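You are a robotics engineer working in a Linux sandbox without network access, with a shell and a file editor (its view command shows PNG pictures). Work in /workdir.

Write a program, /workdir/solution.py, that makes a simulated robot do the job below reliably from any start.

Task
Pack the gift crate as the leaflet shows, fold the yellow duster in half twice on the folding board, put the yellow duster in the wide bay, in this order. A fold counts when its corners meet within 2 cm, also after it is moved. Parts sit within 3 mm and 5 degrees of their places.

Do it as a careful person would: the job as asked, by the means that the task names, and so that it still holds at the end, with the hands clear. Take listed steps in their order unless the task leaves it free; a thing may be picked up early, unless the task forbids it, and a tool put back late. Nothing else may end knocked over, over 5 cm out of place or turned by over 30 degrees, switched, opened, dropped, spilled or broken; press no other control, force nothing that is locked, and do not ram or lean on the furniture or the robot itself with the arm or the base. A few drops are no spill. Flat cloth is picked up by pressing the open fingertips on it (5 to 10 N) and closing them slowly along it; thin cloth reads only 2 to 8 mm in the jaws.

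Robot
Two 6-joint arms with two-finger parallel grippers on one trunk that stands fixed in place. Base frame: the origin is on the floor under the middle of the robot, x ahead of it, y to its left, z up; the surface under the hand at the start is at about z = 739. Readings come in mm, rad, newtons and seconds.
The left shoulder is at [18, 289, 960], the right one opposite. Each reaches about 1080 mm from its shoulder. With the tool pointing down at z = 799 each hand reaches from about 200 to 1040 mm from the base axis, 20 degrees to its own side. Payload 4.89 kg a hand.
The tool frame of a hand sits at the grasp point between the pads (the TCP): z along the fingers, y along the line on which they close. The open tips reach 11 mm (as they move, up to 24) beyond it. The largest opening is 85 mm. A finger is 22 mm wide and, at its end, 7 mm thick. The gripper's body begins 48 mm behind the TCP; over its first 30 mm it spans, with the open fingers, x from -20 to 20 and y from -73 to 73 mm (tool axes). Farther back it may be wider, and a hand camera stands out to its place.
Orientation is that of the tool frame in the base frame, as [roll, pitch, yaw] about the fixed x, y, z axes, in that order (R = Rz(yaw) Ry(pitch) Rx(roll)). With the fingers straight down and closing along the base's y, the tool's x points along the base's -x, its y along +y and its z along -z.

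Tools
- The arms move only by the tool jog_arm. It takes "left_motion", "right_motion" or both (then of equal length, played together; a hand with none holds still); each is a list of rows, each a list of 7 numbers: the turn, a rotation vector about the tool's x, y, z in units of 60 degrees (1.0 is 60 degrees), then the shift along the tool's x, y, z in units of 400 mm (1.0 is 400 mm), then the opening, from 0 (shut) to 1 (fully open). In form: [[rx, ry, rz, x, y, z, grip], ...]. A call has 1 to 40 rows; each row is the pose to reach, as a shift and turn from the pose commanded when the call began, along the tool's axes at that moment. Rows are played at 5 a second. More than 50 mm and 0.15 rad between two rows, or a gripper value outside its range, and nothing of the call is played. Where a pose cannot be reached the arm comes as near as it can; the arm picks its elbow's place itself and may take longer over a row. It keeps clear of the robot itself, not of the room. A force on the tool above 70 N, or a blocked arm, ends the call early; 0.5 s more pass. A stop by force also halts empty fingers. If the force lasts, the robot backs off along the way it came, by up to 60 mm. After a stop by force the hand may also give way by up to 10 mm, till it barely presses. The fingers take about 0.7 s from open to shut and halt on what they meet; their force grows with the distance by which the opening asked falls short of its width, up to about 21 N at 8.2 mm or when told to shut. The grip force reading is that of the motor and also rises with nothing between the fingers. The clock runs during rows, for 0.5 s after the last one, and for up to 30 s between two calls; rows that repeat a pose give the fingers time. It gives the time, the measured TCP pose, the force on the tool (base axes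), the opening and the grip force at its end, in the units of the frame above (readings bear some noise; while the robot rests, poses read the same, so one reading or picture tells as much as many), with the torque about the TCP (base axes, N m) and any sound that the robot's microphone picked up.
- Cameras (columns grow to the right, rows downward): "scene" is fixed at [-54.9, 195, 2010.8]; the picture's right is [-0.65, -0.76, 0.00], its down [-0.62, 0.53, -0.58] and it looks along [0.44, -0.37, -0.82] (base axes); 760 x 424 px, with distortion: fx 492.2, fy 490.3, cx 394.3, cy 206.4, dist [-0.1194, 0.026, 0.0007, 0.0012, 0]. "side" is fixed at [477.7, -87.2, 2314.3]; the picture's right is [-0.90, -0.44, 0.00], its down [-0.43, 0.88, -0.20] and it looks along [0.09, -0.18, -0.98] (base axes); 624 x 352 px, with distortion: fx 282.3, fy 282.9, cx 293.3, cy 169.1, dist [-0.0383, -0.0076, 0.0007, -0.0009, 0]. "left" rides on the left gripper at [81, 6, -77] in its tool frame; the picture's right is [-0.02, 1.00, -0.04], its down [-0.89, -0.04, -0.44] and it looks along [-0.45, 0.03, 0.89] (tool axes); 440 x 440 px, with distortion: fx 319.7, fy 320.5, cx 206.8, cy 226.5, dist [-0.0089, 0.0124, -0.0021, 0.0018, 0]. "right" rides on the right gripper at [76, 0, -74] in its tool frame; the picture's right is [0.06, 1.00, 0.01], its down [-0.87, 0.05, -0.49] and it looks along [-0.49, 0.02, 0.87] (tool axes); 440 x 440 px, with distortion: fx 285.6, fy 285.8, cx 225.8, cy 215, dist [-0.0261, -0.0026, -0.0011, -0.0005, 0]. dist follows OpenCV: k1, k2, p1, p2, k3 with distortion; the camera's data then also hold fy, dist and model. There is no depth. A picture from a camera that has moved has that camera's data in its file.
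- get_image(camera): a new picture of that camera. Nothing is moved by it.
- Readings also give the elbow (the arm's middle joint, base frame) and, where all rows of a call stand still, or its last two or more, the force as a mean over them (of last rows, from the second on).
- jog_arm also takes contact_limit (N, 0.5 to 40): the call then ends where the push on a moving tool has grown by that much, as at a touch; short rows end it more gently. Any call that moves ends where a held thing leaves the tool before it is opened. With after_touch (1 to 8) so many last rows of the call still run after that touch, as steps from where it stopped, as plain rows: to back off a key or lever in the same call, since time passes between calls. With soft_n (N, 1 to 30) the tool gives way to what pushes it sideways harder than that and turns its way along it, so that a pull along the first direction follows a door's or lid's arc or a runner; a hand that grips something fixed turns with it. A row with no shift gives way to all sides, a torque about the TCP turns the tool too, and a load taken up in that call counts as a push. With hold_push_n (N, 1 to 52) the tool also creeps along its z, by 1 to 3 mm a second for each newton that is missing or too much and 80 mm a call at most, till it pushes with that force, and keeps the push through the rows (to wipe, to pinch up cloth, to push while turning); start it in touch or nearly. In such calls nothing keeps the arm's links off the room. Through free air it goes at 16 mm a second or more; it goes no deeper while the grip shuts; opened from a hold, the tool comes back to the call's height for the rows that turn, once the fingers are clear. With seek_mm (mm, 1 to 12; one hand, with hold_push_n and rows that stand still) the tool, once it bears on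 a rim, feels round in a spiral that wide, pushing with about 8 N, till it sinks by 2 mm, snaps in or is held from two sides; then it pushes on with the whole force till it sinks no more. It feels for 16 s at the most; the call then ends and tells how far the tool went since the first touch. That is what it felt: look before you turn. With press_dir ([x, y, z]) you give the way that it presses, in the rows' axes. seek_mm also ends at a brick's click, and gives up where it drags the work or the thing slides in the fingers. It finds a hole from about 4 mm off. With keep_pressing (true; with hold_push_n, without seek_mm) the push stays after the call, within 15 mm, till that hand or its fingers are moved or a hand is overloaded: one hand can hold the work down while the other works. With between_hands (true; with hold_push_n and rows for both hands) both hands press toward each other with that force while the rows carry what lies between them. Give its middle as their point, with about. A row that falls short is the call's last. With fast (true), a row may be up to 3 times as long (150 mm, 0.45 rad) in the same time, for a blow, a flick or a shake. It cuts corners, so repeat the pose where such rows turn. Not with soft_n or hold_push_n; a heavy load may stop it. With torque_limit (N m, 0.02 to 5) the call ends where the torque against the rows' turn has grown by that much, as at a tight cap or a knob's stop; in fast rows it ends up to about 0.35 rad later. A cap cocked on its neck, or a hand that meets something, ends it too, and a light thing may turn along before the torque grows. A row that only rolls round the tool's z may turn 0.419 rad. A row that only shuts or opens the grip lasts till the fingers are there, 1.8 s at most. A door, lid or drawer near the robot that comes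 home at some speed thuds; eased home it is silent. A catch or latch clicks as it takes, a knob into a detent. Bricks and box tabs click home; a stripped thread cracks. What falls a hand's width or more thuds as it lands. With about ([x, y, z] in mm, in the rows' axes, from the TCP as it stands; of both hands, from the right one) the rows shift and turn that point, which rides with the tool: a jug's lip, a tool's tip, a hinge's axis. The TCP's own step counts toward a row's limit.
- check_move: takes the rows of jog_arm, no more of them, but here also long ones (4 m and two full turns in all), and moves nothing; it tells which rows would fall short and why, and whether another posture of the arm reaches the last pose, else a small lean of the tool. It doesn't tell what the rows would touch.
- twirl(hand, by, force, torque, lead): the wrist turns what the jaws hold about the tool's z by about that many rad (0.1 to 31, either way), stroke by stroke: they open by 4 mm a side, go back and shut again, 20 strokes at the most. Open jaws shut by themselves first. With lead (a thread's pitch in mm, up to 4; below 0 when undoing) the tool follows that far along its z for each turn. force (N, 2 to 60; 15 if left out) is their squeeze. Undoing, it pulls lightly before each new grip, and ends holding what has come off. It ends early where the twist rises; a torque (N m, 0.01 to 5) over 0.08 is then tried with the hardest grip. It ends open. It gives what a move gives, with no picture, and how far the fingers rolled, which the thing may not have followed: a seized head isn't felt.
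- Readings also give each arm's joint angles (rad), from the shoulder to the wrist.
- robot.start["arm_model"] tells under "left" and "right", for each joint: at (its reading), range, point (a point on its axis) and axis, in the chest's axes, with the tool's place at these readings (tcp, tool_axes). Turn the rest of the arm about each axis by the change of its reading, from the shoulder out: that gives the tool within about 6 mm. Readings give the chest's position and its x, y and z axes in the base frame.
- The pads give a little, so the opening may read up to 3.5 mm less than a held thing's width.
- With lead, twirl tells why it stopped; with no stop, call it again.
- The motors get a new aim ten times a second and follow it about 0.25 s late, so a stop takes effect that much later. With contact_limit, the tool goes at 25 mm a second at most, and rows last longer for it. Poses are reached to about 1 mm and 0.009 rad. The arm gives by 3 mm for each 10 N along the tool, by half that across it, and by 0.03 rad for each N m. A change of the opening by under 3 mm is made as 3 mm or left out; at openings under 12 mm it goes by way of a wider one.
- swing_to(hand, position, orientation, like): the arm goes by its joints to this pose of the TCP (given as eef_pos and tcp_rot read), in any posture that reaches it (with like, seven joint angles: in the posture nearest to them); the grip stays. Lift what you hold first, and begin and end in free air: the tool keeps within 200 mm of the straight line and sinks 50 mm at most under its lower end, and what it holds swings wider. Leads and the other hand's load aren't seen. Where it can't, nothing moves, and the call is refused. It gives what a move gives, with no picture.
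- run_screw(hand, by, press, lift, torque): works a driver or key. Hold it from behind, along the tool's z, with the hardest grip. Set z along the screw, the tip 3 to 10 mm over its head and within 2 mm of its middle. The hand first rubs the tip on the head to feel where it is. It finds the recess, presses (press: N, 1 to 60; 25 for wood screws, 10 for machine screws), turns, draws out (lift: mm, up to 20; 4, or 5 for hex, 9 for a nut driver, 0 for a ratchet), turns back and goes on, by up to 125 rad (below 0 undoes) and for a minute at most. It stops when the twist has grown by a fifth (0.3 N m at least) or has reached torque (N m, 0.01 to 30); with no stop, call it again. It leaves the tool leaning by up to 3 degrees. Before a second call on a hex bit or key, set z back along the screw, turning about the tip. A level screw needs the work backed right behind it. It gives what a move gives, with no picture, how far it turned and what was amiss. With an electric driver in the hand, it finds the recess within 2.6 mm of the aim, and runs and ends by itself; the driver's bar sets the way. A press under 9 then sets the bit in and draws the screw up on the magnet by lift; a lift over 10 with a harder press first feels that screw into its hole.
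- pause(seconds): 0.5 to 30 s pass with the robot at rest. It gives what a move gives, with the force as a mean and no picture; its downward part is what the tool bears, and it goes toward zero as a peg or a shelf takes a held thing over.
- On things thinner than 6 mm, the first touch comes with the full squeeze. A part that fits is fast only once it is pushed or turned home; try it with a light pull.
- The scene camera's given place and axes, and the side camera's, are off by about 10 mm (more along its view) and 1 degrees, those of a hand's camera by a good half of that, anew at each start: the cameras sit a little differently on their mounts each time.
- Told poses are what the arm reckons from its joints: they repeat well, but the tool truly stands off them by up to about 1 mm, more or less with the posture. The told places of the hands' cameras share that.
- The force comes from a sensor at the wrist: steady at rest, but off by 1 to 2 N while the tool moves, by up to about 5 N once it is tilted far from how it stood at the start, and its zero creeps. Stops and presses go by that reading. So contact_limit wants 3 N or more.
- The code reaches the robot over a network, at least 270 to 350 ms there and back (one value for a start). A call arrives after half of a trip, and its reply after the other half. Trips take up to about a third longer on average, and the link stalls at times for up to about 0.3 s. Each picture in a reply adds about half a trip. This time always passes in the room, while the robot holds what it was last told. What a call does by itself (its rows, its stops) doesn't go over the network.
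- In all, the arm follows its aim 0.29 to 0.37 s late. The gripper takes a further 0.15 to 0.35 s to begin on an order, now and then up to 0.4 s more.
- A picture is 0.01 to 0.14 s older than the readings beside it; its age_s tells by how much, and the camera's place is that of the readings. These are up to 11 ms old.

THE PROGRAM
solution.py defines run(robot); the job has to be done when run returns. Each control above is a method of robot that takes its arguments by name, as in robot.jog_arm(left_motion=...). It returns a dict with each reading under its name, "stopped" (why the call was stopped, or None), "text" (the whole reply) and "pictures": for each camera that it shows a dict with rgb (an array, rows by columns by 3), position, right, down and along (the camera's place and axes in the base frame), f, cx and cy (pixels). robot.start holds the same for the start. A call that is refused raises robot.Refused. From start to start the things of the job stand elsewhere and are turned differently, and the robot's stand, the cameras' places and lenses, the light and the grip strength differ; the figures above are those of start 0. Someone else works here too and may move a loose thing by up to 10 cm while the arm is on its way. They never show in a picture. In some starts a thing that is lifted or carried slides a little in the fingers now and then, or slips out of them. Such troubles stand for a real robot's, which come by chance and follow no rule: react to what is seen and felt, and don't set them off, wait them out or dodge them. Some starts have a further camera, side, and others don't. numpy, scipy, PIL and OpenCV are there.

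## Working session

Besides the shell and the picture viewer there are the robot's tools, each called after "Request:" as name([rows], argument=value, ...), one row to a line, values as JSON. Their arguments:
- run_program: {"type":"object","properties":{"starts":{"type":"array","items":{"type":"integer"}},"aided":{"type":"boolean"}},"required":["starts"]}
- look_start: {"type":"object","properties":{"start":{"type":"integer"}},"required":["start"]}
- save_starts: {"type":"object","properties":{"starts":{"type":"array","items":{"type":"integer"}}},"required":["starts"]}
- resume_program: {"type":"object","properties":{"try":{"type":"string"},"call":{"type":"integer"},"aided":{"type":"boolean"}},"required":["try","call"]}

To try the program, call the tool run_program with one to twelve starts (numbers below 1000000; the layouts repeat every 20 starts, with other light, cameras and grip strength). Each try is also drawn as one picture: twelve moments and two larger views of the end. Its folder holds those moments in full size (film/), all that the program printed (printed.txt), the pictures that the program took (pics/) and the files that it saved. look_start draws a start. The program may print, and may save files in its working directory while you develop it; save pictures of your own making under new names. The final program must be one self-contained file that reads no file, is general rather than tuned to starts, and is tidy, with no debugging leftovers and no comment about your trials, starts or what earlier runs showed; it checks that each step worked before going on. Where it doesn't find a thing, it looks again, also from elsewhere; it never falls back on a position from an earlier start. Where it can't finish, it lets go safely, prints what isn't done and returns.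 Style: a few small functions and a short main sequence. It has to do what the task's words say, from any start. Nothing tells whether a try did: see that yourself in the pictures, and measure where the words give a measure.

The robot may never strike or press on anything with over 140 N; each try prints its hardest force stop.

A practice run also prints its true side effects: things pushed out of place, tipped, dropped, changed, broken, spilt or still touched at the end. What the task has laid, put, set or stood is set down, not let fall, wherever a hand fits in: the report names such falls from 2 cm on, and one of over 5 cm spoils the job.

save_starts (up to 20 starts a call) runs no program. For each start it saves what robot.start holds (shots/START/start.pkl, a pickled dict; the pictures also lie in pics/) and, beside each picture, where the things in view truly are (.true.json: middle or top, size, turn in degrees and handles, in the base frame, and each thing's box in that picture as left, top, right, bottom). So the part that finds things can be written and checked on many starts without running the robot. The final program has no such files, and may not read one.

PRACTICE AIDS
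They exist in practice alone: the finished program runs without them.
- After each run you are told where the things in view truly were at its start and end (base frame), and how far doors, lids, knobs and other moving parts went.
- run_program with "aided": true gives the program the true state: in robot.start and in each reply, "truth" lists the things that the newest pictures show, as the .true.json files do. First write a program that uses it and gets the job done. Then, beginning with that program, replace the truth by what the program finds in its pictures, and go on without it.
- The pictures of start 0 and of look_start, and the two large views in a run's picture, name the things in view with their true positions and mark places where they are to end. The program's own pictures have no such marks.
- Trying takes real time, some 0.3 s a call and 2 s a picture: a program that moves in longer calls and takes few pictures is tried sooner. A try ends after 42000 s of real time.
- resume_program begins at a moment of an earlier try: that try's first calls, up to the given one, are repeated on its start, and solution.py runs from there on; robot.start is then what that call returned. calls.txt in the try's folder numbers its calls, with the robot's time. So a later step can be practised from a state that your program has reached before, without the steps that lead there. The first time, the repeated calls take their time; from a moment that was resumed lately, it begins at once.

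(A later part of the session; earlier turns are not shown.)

Request:
run_program(starts=[2,63,10,16,17,18,19,8,33,25,29,32], aided=true)

```text
start 2: the program ran to its end; ended at 762 s after 388 calls; force stops 0; side effects: none; picture: runs/069_start2/film.png
truly, at the start (base frame, mm): long pale divider middle [713.0, 52.0, 764.0], turned -77.0 degrees; short dark divider middle [648.0, 41.0, 764.0], turned -76.0 degrees; long pale divider middle [746.0, 60.0, 764.0], turned -77.0 degrees; short dark divider middle [683.0, 36.0, 764.0], turned -77.0 degrees; name board middle [614.0, 38.0, 764.0], turned -74.0 degrees; feed bottle middle [501.0, 56.0, 783.0], turned -84.0 degrees; twine spool middle [497.0, -128.0, 771.0], turned -44.0 degrees; oil bottle middle [430.0, 38.0, 783.0], turned 61.0 degrees; seedling pot middle [576.0, -70.0, 771.0], turned -84.0 degrees; wax jar middle [527.0, -1.0, 770.0], turned 102.0 degrees; seedling pot middle [448.0, -63.0, 771.0], turned -60.0 degrees; yellow duster middle [439.0, 507.0, 761.0], its own corners [[501.0, 590.0, 759.0], [524.0, 527.0, 752.0], [342.0, 417.0, 746.0], [409.0, 580.0, 754.0]], 34% lying open; folding board top [462.0, 516.0, 745.0], turned -77.0 degrees; wide bay top [468.0, 241.0, 746.0], turned -83.0 degrees; gift crate middle [524.0, 248.0, 763.0], turned -83.0 degrees; wooden pot middle [888.0, -220.0, 1208.0], turned -74.0 degrees
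truly, at the end (base frame, mm): long pale divider middle [713.0, 52.0, 764.0], turned -77.0 degrees; short dark divider middle [648.0, 41.0, 764.0], turned -76.0 degrees; long pale divider middle [746.0, 60.0, 764.0], turned -77.0 degrees; short dark divider middle [683.0, 36.0, 764.0], turned -77.0 degrees; name board middle [614.0, 38.0, 764.0], turned -74.0 degrees; feed bottle middle [501.0, 56.0, 783.0], turned -84.0 degrees; twine spool middle [497.0, -128.0, 771.0], turned -44.0 degrees; oil bottle middle [430.0, 38.0, 783.0], turned 61.0 degrees; seedling pot middle [576.0, -70.0, 771.0], turned -84.0 degrees; wax jar middle [527.0, -1.0, 770.0], turned 102.0 degrees; seedling pot middle [448.0, -63.0, 771.0], turned -60.0 degrees; yellow duster middle [374.0, 440.0, 746.0], its own corners [[521.0, 338.0, 741.0], [291.0, 303.0, 713.0], [236.0, 548.0, 743.0], [462.0, 582.0, 746.0]], 85% lying open; folding board top [462.0, 516.0, 745.0], turned -77.0 degrees; wide bay top [468.0, 241.0, 746.0], turned -83.0 degrees; gift crate middle [524.0, 248.0, 763.0], turned -83.0 degrees

start 63: the program ran to its end; ended at 774 s after 389 calls; force stops 0; side effects: none; picture: runs/069_start63/film.png
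truly, at the start (base frame, mm): long pale divider middle [584.0, -97.0, 767.0], turned -84.0 degrees; short dark divider middle [616.0, -94.0, 767.0], turned -84.0 degrees; long pale divider middle [712.0, -84.0, 767.0], turned -84.0 degrees; short dark divider middle [648.0, -90.0, 767.0], turned -84.0 degrees; name board middle [680.0, -87.0, 767.0], turned -84.0 degrees; feed bottle middle [511.0, -72.0, 785.0], turned -146.0 degrees; twine spool middle [452.0, -74.0, 774.0], turned -22.0 degrees; oil bottle middle [380.0, -57.0, 785.0], turned 131.0 degrees; seedling pot middle [538.0, -181.0, 773.0], turned 64.0 degrees; wax jar middle [444.0, -208.0, 773.0], turned 36.0 degrees; seedling pot middle [389.0, -124.0, 773.0], turned 104.0 degrees; yellow duster middle [515.0, 427.0, 766.0], its own corners [[591.0, 508.0, 758.0], [596.0, 433.0, 765.0], [417.0, 363.0, 749.0], [501.0, 491.0, 772.0]], 31% lying open; folding board top [493.0, 406.0, 749.0], turned -84.0 degrees; wide bay top [455.0, 139.0, 749.0], turned -94.0 degrees; leaflet middle [857.0, 157.0, 883.0], turned -76.0 degrees; wooden pot middle [819.0, -379.0, 1215.0], turned -82.0 degrees
truly, at the end (base frame, mm): long pale divider middle [584.0, -97.0, 767.0], turned -84.0 degrees; short dark divider middle [616.0, -94.0, 767.0], turned -84.0 degrees; long pale divider middle [712.0, -84.0, 767.0], turned -84.0 degrees; short dark divider middle [648.0, -90.0, 767.0], turned -84.0 degrees; name board middle [680.0, -87.0, 767.0], turned -84.0 degrees; feed bottle middle [511.0, -72.0, 785.0], turned -146.0 degrees; twine spool middle [452.0, -74.0, 774.0], turned -22.0 degrees; oil bottle middle [380.0, -57.0, 785.0], turned 131.0 degrees; seedling pot middle [538.0, -181.0, 773.0], turned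 64.0 degrees; wax jar middle [444.0, -208.0, 773.0], turned 36.0 degrees; seedling pot middle [389.0, -124.0, 773.0], turned 104.0 degrees; yellow duster middle [389.0, 398.0, 746.0], its own corners [[530.0, 283.0, 749.0], [289.0, 263.0, 721.0], [268.0, 517.0, 713.0], [504.0, 541.0, 749.0]], 91% lying open; folding board top [493.0, 406.0, 749.0], turned -84.0 degrees; wide bay top [455.0, 139.0, 749.0], turned -94.0 degrees; gift crate middle [510.0, 136.0, 766.0], turned -94.0 degrees

start 10: the program ran to its end; ended at 677 s after 339 calls; force stops 0; side effects: none; picture: runs/069_start10/film.png
truly, at the start (base frame, mm): long pale divider middle [532.0, -216.0, 764.0], turned 81.0 degrees; short dark divider middle [568.0, -222.0, 764.0], turned -99.0 degrees; long pale divider middle [677.0, -239.0, 764.0], turned -99.0 degrees; short dark divider middle [604.0, -227.0, 764.0], turned -99.0 degrees; name board middle [643.0, -220.0, 764.0], turned 79.0 degrees; feed bottle middle [402.0, -130.0, 785.0], turned -2.0 degrees; twine spool middle [503.0, -115.0, 772.0], turned 140.0 degrees; oil bottle middle [508.0, -338.0, 785.0], turned -96.0 degrees; seedling pot middle [574.0, -341.0, 771.0], turned 100.0 degrees; wax jar middle [459.0, -165.0, 771.0], turned 77.0 degrees; seedling pot middle [367.0, -243.0, 771.0], turned 83.0 degrees; yellow duster middle [582.0, 302.0, 760.0], its own corners [[636.0, 367.0, 743.0], [676.0, 305.0, 747.0], [487.0, 250.0, 743.0], [546.0, 374.0, 743.0]], 30% lying open; wide bay top [458.0, 22.0, 743.0], turned -97.0 degrees; wooden pot middle [695.0, -550.0, 1207.0], turned -97.0 degrees; gift crate middle [520.0, 14.0, 763.0], turned -97.0 degrees; leaflet middle [822.0, -36.0, 862.0], turned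 -98.0 degrees
truly, at the end (base frame, mm): long pale divider middle [532.0, -216.0, 764.0], turned 81.0 degrees; short dark divider middle [568.0, -222.0, 764.0], turned -99.0 degrees; long pale divider middle [677.0, -239.0, 764.0], turned -99.0 degrees; short dark divider middle [604.0, -227.0, 764.0], turned -99.0 degrees; name board middle [643.0, -220.0, 764.0], turned 79.0 degrees; feed bottle middle [402.0, -130.0, 785.0], turned -2.0 degrees; twine spool middle [503.0, -115.0, 772.0], turned 140.0 degrees; oil bottle middle [508.0, -338.0, 785.0], turned -96.0 degrees; seedling pot middle [574.0, -341.0, 771.0], turned 100.0 degrees; wax jar middle [459.0, -165.0, 771.0], turned 77.0 degrees; seedling pot middle [367.0, -243.0, 771.0], turned 83.0 degrees; yellow duster middle [455.0, 12.0, 748.0], its own corners [[404.0, 83.0, 751.0], [407.0, 82.0, 752.0], [399.0, 79.0, 754.0], [414.0, 84.0, 745.0]], 26% lying open; folding board top [582.0, 292.0, 742.0], turned -99.0 degrees; wide bay top [458.0, 22.0, 743.0], turned -97.0 degrees; gift crate middle [520.0, 14.0, 763.0], turned -97.0 degrees; leaflet middle [822.0, -36.0, 862.0], turned -98.0 degrees

start 16: the program ran to its end; ended at 755 s after 385 calls; force stops 0; side effects: none; picture: runs/069_start16/film.png
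truly, at the start (base frame, mm): long pale divider middle [654.0, -365.0, 756.0], turned -97.0 degrees; short dark divider middle [584.0, -356.0, 756.0], turned -97.0 degrees; long pale divider middle [689.0, -369.0, 756.0], turned -97.0 degrees; short dark divider middle [551.0, -342.0, 756.0], turned 82.0 degrees; name board middle [619.0, -360.0, 756.0], turned 83.0 degrees; feed bottle middle [376.0, -310.0, 776.0], turned -155.0 degrees; twine spool middle [460.0, -279.0, 764.0], turned -144.0 degrees; oil bottle middle [750.0, -434.0, 776.0], turned -111.0 degrees; seedling pot middle [488.0, -374.0, 763.0], turned 30.0 degrees; wax jar middle [379.0, -426.0, 763.0], turned -175.0 degrees; seedling pot middle [408.0, -368.0, 763.0], turned 59.0 degrees; yellow duster middle [565.0, 167.0, 753.0], its own corners [[657.0, 207.0, 741.0], [653.0, 131.0, 748.0], [440.0, 138.0, 736.0], [592.0, 226.0, 747.0]], 31% lying open; folding board top [582.0, 159.0, 736.0], turned -97.0 degrees; wide bay top [459.0, -123.0, 737.0], turned -101.0 degrees; gift crate middle [518.0, -134.0, 755.0], turned -101.0 degrees; leaflet middle [881.0, -173.0, 859.0], turned -103.0 degrees
truly, at the end (base frame, mm): long pale divider middle [654.0, -365.0, 756.0], turned -97.0 degrees; short dark divider middle [584.0, -356.0, 756.0], turned -97.0 degrees; long pale divider middle [689.0, -369.0, 756.0], turned -97.0 degrees; short dark divider middle [551.0, -342.0, 756.0], turned 82.0 degrees; name board middle [619.0, -360.0, 756.0], turned 83.0 degrees; feed bottle middle [376.0, -310.0, 776.0], turned -155.0 degrees; twine spool middle [460.0, -279.0, 764.0], turned -144.0 degrees; oil bottle middle [750.0, -434.0, 776.0], turned -111.0 degrees; seedling pot middle [488.0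, -374.0, 763.0], turned 30.0 degrees; wax jar middle [379.0, -426.0, 763.0], turned -175.0 degrees; seedling pot middle [408.0, -368.0, 763.0], turned 59.0 degrees; yellow duster middle [453.0, -133.0, 743.0], its own corners [[406.0, -60.0, 737.0], [411.0, -68.0, 738.0], [408.0, -60.0, 746.0], [400.0, -66.0, 747.0]], 24% lying open; folding board top [582.0, 159.0, 736.0], turned -97.0 degrees; wide bay top [459.0, -123.0, 737.0], turned -101.0 degrees; gift crate middle [518.0, -134.0, 755.0], turned -101.0 degrees; leaflet middle [881.0, -173.0, 859.0], turned -103.0 degrees

start 17: the program ran to its end; ended at 762 s after 397 calls; force stops 0; side effects: none; picture: runs/069_start17/film.png
truly, at the start (base frame, mm): long pale divider middle [770.0, -334.0, 769.0], turned -93.0 degrees; short dark divider middle [702.0, -330.0, 769.0], turned -93.0 degrees; long pale divider middle [803.0, -336.0, 769.0], turned -93.0 degrees; short dark divider middle [736.0, -337.0, 769.0], turned -91.0 degrees; name board middle [669.0, -329.0, 769.0], turned -93.0 degrees; feed bottle middle [501.0, -344.0, 788.0], turned 110.0 degrees; twine spool middle [571.0, -255.0, 776.0], turned -96.0 degrees; oil bottle middle [473.0, -214.0, 788.0], turned -116.0 degrees; seedling pot middle [623.0, -432.0, 776.0], turned -78.0 degrees; wax jar middle [467.0, -416.0, 775.0], turned -11.0 degrees; seedling pot middle [592.0, -375.0, 776.0], turned -85.0 degrees; yellow duster middle [652.0, 225.0, 766.0], its own corners [[739.0, 288.0, 762.0], [727.0, 206.0, 754.0], [546.0, 185.0, 751.0], [614.0, 319.0, 751.0]], 35% lying open; folding board top [660.0, 182.0, 750.0], turned -93.0 degrees; wide bay top [564.0, -109.0, 751.0], turned -102.0 degrees; gift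 crate middle [620.0, -121.0, 768.0], turned -102.0 degrees
truly, at the end (base frame, mm): long pale divider middle [770.0, -334.0, 769.0], turned -93.0 degrees; short dark divider middle [702.0, -330.0, 769.0], turned -93.0 degrees; long pale divider middle [803.0, -336.0, 769.0], turned -93.0 degrees; short dark divider middle [736.0, -337.0, 769.0], turned -91.0 degrees; name board middle [669.0, -329.0, 769.0], turned -93.0 degrees; feed bottle middle [501.0, -344.0, 788.0], turned 110.0 degrees; twine spool middle [571.0, -255.0, 776.0], turned -96.0 degrees; oil bottle middle [473.0, -214.0, 788.0], turned -116.0 degrees; seedling pot middle [623.0, -432.0, 776.0], turned -78.0 degrees; wax jar middle [467.0, -416.0, 775.0], turned -11.0 degrees; seedling pot middle [592.0, -375.0, 776.0], turned -85.0 degrees; yellow duster middle [554.0, 168.0, 748.0], its own corners [[672.0, 31.0, 751.0], [428.0, 54.0, 724.0], [453.0, 306.0, 714.0], [690.0, 285.0, 751.0]], 90% lying open; folding board top [660.0, 182.0, 750.0], turned -93.0 degrees; wide bay top [564.0, -109.0, 751.0], turned -102.0 degrees

start 18: the program ran to its end; ended at 659 s after 347 calls; force stops 0; side effects: none; picture: runs/069_start18/film.png
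truly, at the start (base frame, mm): long pale divider middle [797.0, -71.0, 771.0], turned -78.0 degrees; short dark divider middle [722.0, -72.0, 771.0], turned -78.0 degrees; long pale divider middle [831.0, -49.0, 771.0], turned -78.0 degrees; short dark divider middle [758.0, -64.0, 771.0], turned -78.0 degrees; name board middle [685.0, -80.0, 771.0], turned -78.0 degrees; feed bottle middle [533.0, -170.0, 793.0], turned -108.0 degrees; twine spool middle [468.0, -50.0, 779.0], turned -133.0 degrees; oil bottle middle [562.0, -32.0, 793.0], turned 16.0 degrees; seedling pot middle [758.0, -198.0, 779.0], turned -172.0 degrees; wax jar middle [633.0, -210.0, 778.0], turned -98.0 degrees; seedling pot middle [607.0, -124.0, 779.0], turned 73.0 degrees; yellow duster middle [536.0, 347.0, 765.0], its own corners [[554.0, 463.0, 771.0], [609.0, 414.0, 754.0], [471.0, 249.0, 750.0], [509.0, 396.0, 769.0]], 32% lying open; folding board top [550.0, 412.0, 750.0], turned -78.0 degrees; wide bay top [556.0, 109.0, 751.0], turned -68.0 degrees; wooden pot middle [959.0, -333.0, 1213.0], turned -76.0 degrees; gift crate middle [615.0, 134.0, 770.0], turned -68.0 degrees
truly, at the end (base frame, mm): long pale divider middle [797.0, -71.0, 771.0], turned -78.0 degrees; short dark divider middle [722.0, -72.0, 771.0], turned -78.0 degrees; long pale divider middle [831.0, -49.0, 771.0], turned -78.0 degrees; short dark divider middle [758.0, -64.0, 771.0], turned -78.0 degrees; name board middle [685.0, -80.0, 771.0], turned -78.0 degrees; feed bottle middle [533.0, -170.0, 793.0], turned -108.0 degrees; twine spool middle [468.0, -50.0, 779.0], turned -133.0 degrees; oil bottle middle [562.0, -32.0, 793.0], turned 16.0 degrees; seedling pot middle [758.0, -198.0, 779.0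], turned -172.0 degrees; wax jar middle [633.0, -210.0, 778.0], turned -98.0 degrees; seedling pot middle [607.0, -124.0, 779.0], turned 73.0 degrees; yellow duster middle [448.0, 392.0, 748.0], its own corners [[599.0, 294.0, 750.0], [365.0, 245.0, 727.0], [310.0, 496.0, 714.0], [542.0, 545.0, 750.0]], 90% lying open; folding board top [550.0, 412.0, 750.0], turned -78.0 degrees; wide bay top [556.0, 109.0, 751.0], turned -68.0 degrees; gift crate middle [615.0, 134.0, 770.0], turned -68.0 degrees

start 19: the program ran to its end; ended at 545 s after 281 calls; force stops 0; side effects: none; picture: runs/069_start19/film.png
truly, at the start (base frame, mm): long pale divider middle [810.0, -266.0, 755.0], turned -92.0 degrees; short dark divider middle [740.0, -271.0, 755.0], turned -91.0 degrees; long pale divider middle [844.0, -254.0, 755.0], turned -91.0 degrees; short dark divider middle [775.0, -271.0, 755.0], turned -91.0 degrees; name board middle [705.0, -270.0, 755.0], turned -91.0 degrees; feed bottle middle [519.0, -257.0, 775.0], turned 136.0 degrees; twine spool middle [609.0, -166.0, 763.0], turned -139.0 degrees; oil bottle middle [626.0, -239.0, 775.0], turned -83.0 degrees; seedling pot middle [738.0, -385.0, 762.0], turned -152.0 degrees; wax jar middle [662.0, -353.0, 762.0], turned -65.0 degrees; seedling pot middle [573.0, -313.0, 762.0], turned 152.0 degrees; yellow duster middle [656.0, 215.0, 751.0], its own corners [[744.0, 301.0, 750.0], [744.0, 229.0, 745.0], [563.0, 155.0, 736.0], [555.0, 273.0, 736.0]], 35% lying open; folding board top [679.0, 240.0, 736.0], turned -91.0 degrees; wide bay top [589.0, -32.0, 736.0], turned -99.0 degrees; gift crate middle [648.0, -41.0, 754.0], turned -99.0 degrees
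truly, at the end (base frame, mm): long pale divider middle [810.0, -266.0, 755.0], turned -92.0 degrees; short dark divider middle [740.0, -271.0, 755.0], turned -91.0 degrees; long pale divider middle [844.0, -254.0, 755.0], turned -91.0 degrees; short dark divider middle [775.0, -271.0, 755.0], turned -91.0 degrees; name board middle [705.0, -270.0, 755.0], turned -91.0 degrees; feed bottle middle [519.0, -257.0, 775.0], turned 136.0 degrees; twine spool middle [609.0, -166.0, 763.0], turned -139.0 degrees; oil bottle middle [626.0, -239.0, 775.0], turned -83.0 degrees; seedling pot middle [738.0, -385.0, 762.0], turned -152.0 degrees; wax jar middle [662.0, -353.0, 762.0], turned -65.0 degrees; seedling pot middle [573.0, -313.0, 762.0], turned 152.0 degrees; yellow duster middle [585.0, -40.0, 740.0], its own corners [[540.0, 44.0, 737.0], [539.0, 40.0, 739.0], [540.0, 26.0, 739.0], [539.0, 22.0, 740.0]], 28% lying open; folding board top [679.0, 240.0, 736.0], turned -91.0 degrees; wide bay top [589.0, -32.0, 736.0], turned -99.0 degrees; gift crate middle [648.0, -41.0, 754.0], turned -99.0 degrees; leaflet middle [1007.0, -42.0, 858.0], turned -92.0 degrees

start 8: the program ran to its end; ended at 749 s after 362 calls; force stops 0; side effects: duster is still touched; picture: runs/069_start8/film.png
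truly, at the start (base frame, mm): long pale divider middle [783.0, 16.0, 769.0], turned -76.0 degrees; short dark divider middle [711.0, -3.0, 769.0], turned -76.0 degrees; long pale divider middle [820.0, 25.0, 769.0], turned -76.0 degrees; short dark divider middle [747.0, 6.0, 769.0], turned -76.0 degrees; name board middle [674.0, -12.0, 769.0], turned -76.0 degrees; feed bottle middle [479.0, 30.0, 790.0], turned -63.0 degrees; twine spool middle [576.0, -156.0, 777.0], turned -134.0 degrees; oil bottle middle [480.0, -63.0, 790.0], turned 17.0 degrees; seedling pot middle [633.0, -113.0, 777.0], turned -63.0 degrees; wax jar middle [512.0, -151.0, 776.0], turned -174.0 degrees; seedling pot middle [601.0, -30.0, 777.0], turned -157.0 degrees; yellow duster middle [514.0, 462.0, 762.0], its own corners [[547.0, 541.0, 748.0], [606.0, 484.0, 751.0], [427.0, 394.0, 748.0], [480.0, 523.0, 751.0]], 34% lying open; folding board top [520.0, 475.0, 747.0], turned -76.0 degrees; wide bay top [526.0, 195.0, 748.0], turned -82.0 degrees; gift crate middle [589.0, 204.0, 768.0], turned -82.0 degrees
truly, at the end (base frame, mm): long pale divider middle [783.0, 16.0, 769.0], turned -76.0 degrees; short dark divider middle [711.0, -3.0, 769.0], turned -76.0 degrees; long pale divider middle [820.0, 25.0, 769.0], turned -76.0 degrees; short dark divider middle [747.0, 6.0, 769.0], turned -76.0 degrees; name board middle [674.0, -12.0, 769.0], turned -76.0 degrees; feed bottle middle [479.0, 30.0, 790.0], turned -63.0 degrees; twine spool middle [576.0, -156.0, 777.0], turned -134.0 degrees; oil bottle middle [480.0, -63.0, 790.0], turned 17.0 degrees; seedling pot middle [633.0, -113.0, 777.0], turned -63.0 degrees; wax jar middle [512.0, -151.0, 776.0], turned -174.0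 degrees; seedling pot middle [601.0, -30.0, 777.0], turned -157.0 degrees; yellow duster middle [436.0, 549.0, 773.0], its own corners [[513.0, 629.0, 767.0], [397.0, 597.0, 845.0], [391.0, 603.0, 845.0], [521.0, 629.0, 749.0]], 32% lying open; folding board top [520.0, 475.0, 747.0], turned -76.0 degrees; wide bay top [526.0, 195.0, 748.0], turned -82.0 degrees; gift crate middle [589.0, 204.0, 768.0], turned -82.0 degrees; blue work shorts middle [422.0, 985.0, 769.0], its own corners (two of the hem, then the upper outer ends) [[484.0, 956.0, 743.0], [439.0, 1055.0, 743.0], [438.0, 1050.0, 782.0], [491.0, 1014.0, 744.0]], the middle of its top edge [400.0, 1070.0, 773.0], 25% lying open

start 33: the program ran to its end; ended at 714 s after 372 calls; force stops 0; side effects: none; picture: runs/069_start33/film.png
truly, at the start (base frame, mm): long pale divider middle [829.0, 63.0, 772.0], turned -77.0 degrees; short dark divider middle [761.0, 48.0, 772.0], turned -77.0 degrees; long pale divider middle [727.0, 40.0, 772.0], turned 103.0 degrees; short dark divider middle [795.0, 56.0, 772.0], turned -77.0 degrees; name board middle [863.0, 71.0, 772.0], turned 103.0 degrees; feed bottle middle [584.0, -3.0, 792.0], turned 75.0 degrees; twine spool middle [658.0, -40.0, 780.0], turned 153.0 degrees; oil bottle middle [597.0, -100.0, 792.0], turned 27.0 degrees; seedling pot middle [533.0, -33.0, 779.0], turned -76.0 degrees; wax jar middle [559.0, 80.0, 779.0], turned -110.0 degrees; seedling pot middle [660.0, 96.0, 779.0], turned 20.0 degrees; yellow duster middle [571.0, 527.0, 769.0], its own corners [[622.0, 634.0, 770.0], [665.0, 566.0, 757.0], [501.0, 420.0, 753.0], [473.0, 575.0, 753.0]], 37% lying open; folding board top [583.0, 531.0, 752.0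], turned -77.0 degrees; wide bay top [562.0, 227.0, 753.0], turned -79.0 degrees; gift crate middle [621.0, 238.0, 771.0], turned -79.0 degrees
truly, at the end (base frame, mm): long pale divider middle [829.0, 63.0, 772.0], turned -77.0 degrees; short dark divider middle [761.0, 48.0, 772.0], turned -77.0 degrees; long pale divider middle [727.0, 40.0, 772.0], turned 103.0 degrees; short dark divider middle [795.0, 56.0, 772.0], turned -77.0 degrees; name board middle [863.0, 71.0, 772.0], turned 103.0 degrees; feed bottle middle [584.0, -3.0, 792.0], turned 75.0 degrees; twine spool middle [658.0, -40.0, 780.0], turned 153.0 degrees; oil bottle middle [597.0, -100.0, 792.0], turned 27.0 degrees; seedling pot middle [533.0, -33.0, 779.0], turned -76.0 degrees; wax jar middle [559.0, 80.0, 779.0], turned -110.0 degrees; seedling pot middle [660.0, 96.0, 779.0], turned 20.0 degrees; yellow duster middle [562.0, 210.0, 759.0], its own corners [[501.0, 262.0, 757.0], [506.0, 250.0, 764.0], [495.0, 276.0, 754.0], [493.0, 274.0, 755.0]], 27% lying open; folding board top [583.0, 531.0, 752.0], turned -77.0 degrees; wide bay top [562.0, 227.0, 753.0], turned -79.0 degrees; gift crate middle [621.0, 238.0, 771.0], turned -79.0 degrees; leaflet middle [977.0, 222.0, 887.0], turned -72.0 degrees

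start 25: the program ran to its end; ended at 649 s after 322 calls; force stops 0; side effects: none; picture: runs/069_start25/film.png
truly, at the start (base frame, mm): long pale divider middle [789.0, -18.0, 760.0], turned -80.0 degrees; short dark divider middle [718.0, -25.0, 760.0], turned -80.0 degrees; long pale divider middle [824.0, -5.0, 760.0], turned -80.0 degrees; short dark divider middle [753.0, -18.0, 760.0], turned -80.0 degrees; name board middle [680.0, -22.0, 760.0], turned -80.0 degrees; feed bottle middle [535.0, -170.0, 780.0], turned -139.0 degrees; twine spool middle [580.0, 24.0, 767.0], turned 9.0 degrees; oil bottle middle [595.0, -165.0, 780.0], turned -175.0 degrees; seedling pot middle [743.0, -146.0, 767.0], turned 96.0 degrees; wax jar middle [497.0, -95.0, 766.0], turned 161.0 degrees; seedling pot middle [489.0, 10.0, 767.0], turned 162.0 degrees; yellow duster middle [531.0, 472.0, 757.0], its own corners [[613.0, 556.0, 755.0], [616.0, 508.0, 742.0], [429.0, 402.0, 740.0], [529.0, 533.0, 749.0]], 31% lying open; folding board top [560.0, 465.0, 739.0], turned -80.0 degrees; wide bay top [527.0, 184.0, 740.0], turned -80.0 degrees; gift crate middle [588.0, 195.0, 759.0], turned -80.0 degrees; wooden pot middle [946.0, -293.0, 1205.0], turned -77.0 degrees
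truly, at the end (base frame, mm): long pale divider middle [789.0, -18.0, 760.0], turned -80.0 degrees; short dark divider middle [718.0, -25.0, 760.0], turned -80.0 degrees; long pale divider middle [824.0, -5.0, 760.0], turned -80.0 degrees; short dark divider middle [753.0, -18.0, 760.0], turned -80.0 degrees; name board middle [680.0, -22.0, 760.0], turned -80.0 degrees; feed bottle middle [535.0, -170.0, 780.0], turned -139.0 degrees; twine spool middle [580.0, 24.0, 767.0], turned 9.0 degrees; oil bottle middle [595.0, -165.0, 780.0], turned -175.0 degrees; seedling pot middle [743.0, -146.0, 767.0], turned 96.0 degrees; wax jar middle [497.0, -95.0, 766.0], turned 161.0 degrees; seedling pot middle [489.0, 10.0, 767.0], turned 162.0 degrees; yellow duster middle [523.0, 184.0, 747.0], its own corners [[449.0, 249.0, 741.0], [452.0, 224.0, 743.0], [444.0, 218.0, 743.0], [462.0, 223.0, 746.0]], 26% lying open; folding board top [560.0, 465.0, 739.0], turned -80.0 degrees; wide bay top [527.0, 184.0, 740.0], turned -80.0 degrees; gift crate middle [588.0, 195.0, 759.0], turned -80.0 degrees; leaflet middle [978.0, 196.0, 872.0], turned -81.0 degrees

start 29: the program ran to its end; ended at 686 s after 336 calls; force stops 0; side effects: duster is still touched; picture: runs/069_start29/film.png
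truly, at the start (base frame, mm): long pale divider middle [815.0, 8.0, 759.0], turned -76.0 degrees; short dark divider middle [750.0, -8.0, 759.0], turned -76.0 degrees; long pale divider middle [848.0, 17.0, 759.0], turned -76.0 degrees; short dark divider middle [782.0, 0.0, 759.0], turned -76.0 degrees; name board middle [718.0, -20.0, 759.0], turned -74.0 degrees; feed bottle middle [556.0, 21.0, 779.0], turned -100.0 degrees; twine spool middle [654.0, 51.0, 766.0], turned -46.0 degrees; oil bottle middle [523.0, -22.0, 779.0], turned 119.0 degrees; seedling pot middle [662.0, -104.0, 766.0], turned 113.0 degrees; wax jar middle [618.0, -32.0, 765.0], turned 8.0 degrees; seedling pot middle [596.0, -119.0, 766.0], turned -68.0 degrees; yellow duster middle [552.0, 456.0, 755.0], its own corners [[612.0, 560.0, 754.0], [643.0, 504.0, 740.0], [478.0, 364.0, 740.0], [450.0, 503.0, 740.0]], 38% lying open; folding board top [560.0, 471.0, 740.0], turned -76.0 degrees; wide bay top [567.0, 201.0, 741.0], turned -73.0 degrees; gift crate middle [622.0, 218.0, 758.0], turned -73.0 degrees
truly, at the end (base frame, mm): long pale divider middle [815.0, 8.0, 759.0], turned -76.0 degrees; short dark divider middle [750.0, -8.0, 759.0], turned -76.0 degrees; long pale divider middle [848.0, 17.0, 759.0], turned -76.0 degrees; short dark divider middle [782.0, 0.0, 759.0], turned -76.0 degrees; name board middle [718.0, -20.0, 759.0], turned -74.0 degrees; feed bottle middle [556.0, 21.0, 779.0], turned -100.0 degrees; twine spool middle [654.0, 51.0, 766.0], turned -46.0 degrees; oil bottle middle [523.0, -22.0, 779.0], turned 119.0 degrees; seedling pot middle [662.0, -104.0, 766.0], turned 113.0 degrees; wax jar middle [618.0, -32.0, 765.0], turned 8.0 degrees; seedling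 pot middle [596.0, -119.0, 766.0], turned -68.0 degrees; yellow duster middle [475.0, 522.0, 765.0], its own corners [[555.0, 606.0, 740.0], [557.0, 603.0, 742.0], [449.0, 578.0, 843.0], [430.0, 560.0, 843.0]], 32% lying open; folding board top [560.0, 471.0, 740.0], turned -76.0 degrees; wide bay top [567.0, 201.0, 741.0], turned -73.0 degrees; gift crate middle [622.0, 218.0, 758.0], turned -73.0 degrees

start 32: the program ran to its end; ended at 626 s after 321 calls; force stops 0; side effects: crate oil on the floor; picture: runs/069_start32/film.png
truly, at the start (base frame, mm): long pale divider middle [787.0, -36.0, 762.0], turned -83.0 degrees; short dark divider middle [718.0, -39.0, 762.0], turned -82.0 degrees; long pale divider middle [821.0, -24.0, 762.0], turned -82.0 degrees; short dark divider middle [752.0, -34.0, 762.0], turned -82.0 degrees; name board middle [686.0, -59.0, 762.0], turned -80.0 degrees; feed bottle middle [648.0, -156.0, 781.0], turned -92.0 degrees; twine spool middle [552.0, -135.0, 769.0], turned 79.0 degrees; oil bottle middle [441.0, 40.0, 781.0], turned -143.0 degrees; seedling pot middle [507.0, -2.0, 769.0], turned -78.0 degrees; wax jar middle [622.0, 29.0, 768.0], turned 40.0 degrees; seedling pot middle [628.0, -66.0, 769.0], turned 106.0 degrees; yellow duster middle [552.0, 407.0, 759.0], its own corners [[613.0, 500.0, 759.0], [636.0, 434.0, 754.0], [448.0, 333.0, 742.0], [559.0, 476.0, 753.0]], 29% lying open; folding board top [577.0, 456.0, 742.0], turned -82.0 degrees; gift crate middle [595.0, 164.0, 761.0], turned -90.0 degrees; leaflet middle [950.0, 227.0, 863.0], turned -75.0 degrees
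truly, at the end (base frame, mm): long pale divider middle [787.0, -36.0, 762.0], turned -83.0 degrees; short dark divider middle [718.0, -39.0, 762.0], turned -82.0 degrees; long pale divider middle [821.0, -24.0, 762.0], turned -82.0 degrees; short dark divider middle [752.0, -34.0, 762.0], turned -82.0 degrees; name board middle [686.0, -59.0, 762.0], turned -80.0 degrees; feed bottle middle [648.0, -156.0, 781.0], turned -92.0 degrees; twine spool middle [552.0, -135.0, 769.0], turned 79.0 degrees; oil bottle middle [501.0, -13.0, 16.0], turned -112.0 degrees; seedling pot middle [507.0, -2.0, 769.0], turned -78.0 degrees; wax jar middle [622.0, 29.0, 768.0], turned 40.0 degrees; seedling pot middle [628.0, -66.0, 769.0], turned 106.0 degrees; yellow duster middle [477.0, 406.0, 741.0], its own corners [[623.0, 297.0, 742.0], [381.0, 269.0, 719.0], [349.0, 520.0, 709.0], [584.0, 552.0, 743.0]], 85% lying open; folding board top [577.0, 456.0, 742.0], turned -82.0 degrees; wide bay top [535.0, 164.0, 742.0], turned -90.0 degrees; gift crate middle [595.0, 164.0, 761.0], turned -90.0 degrees
```

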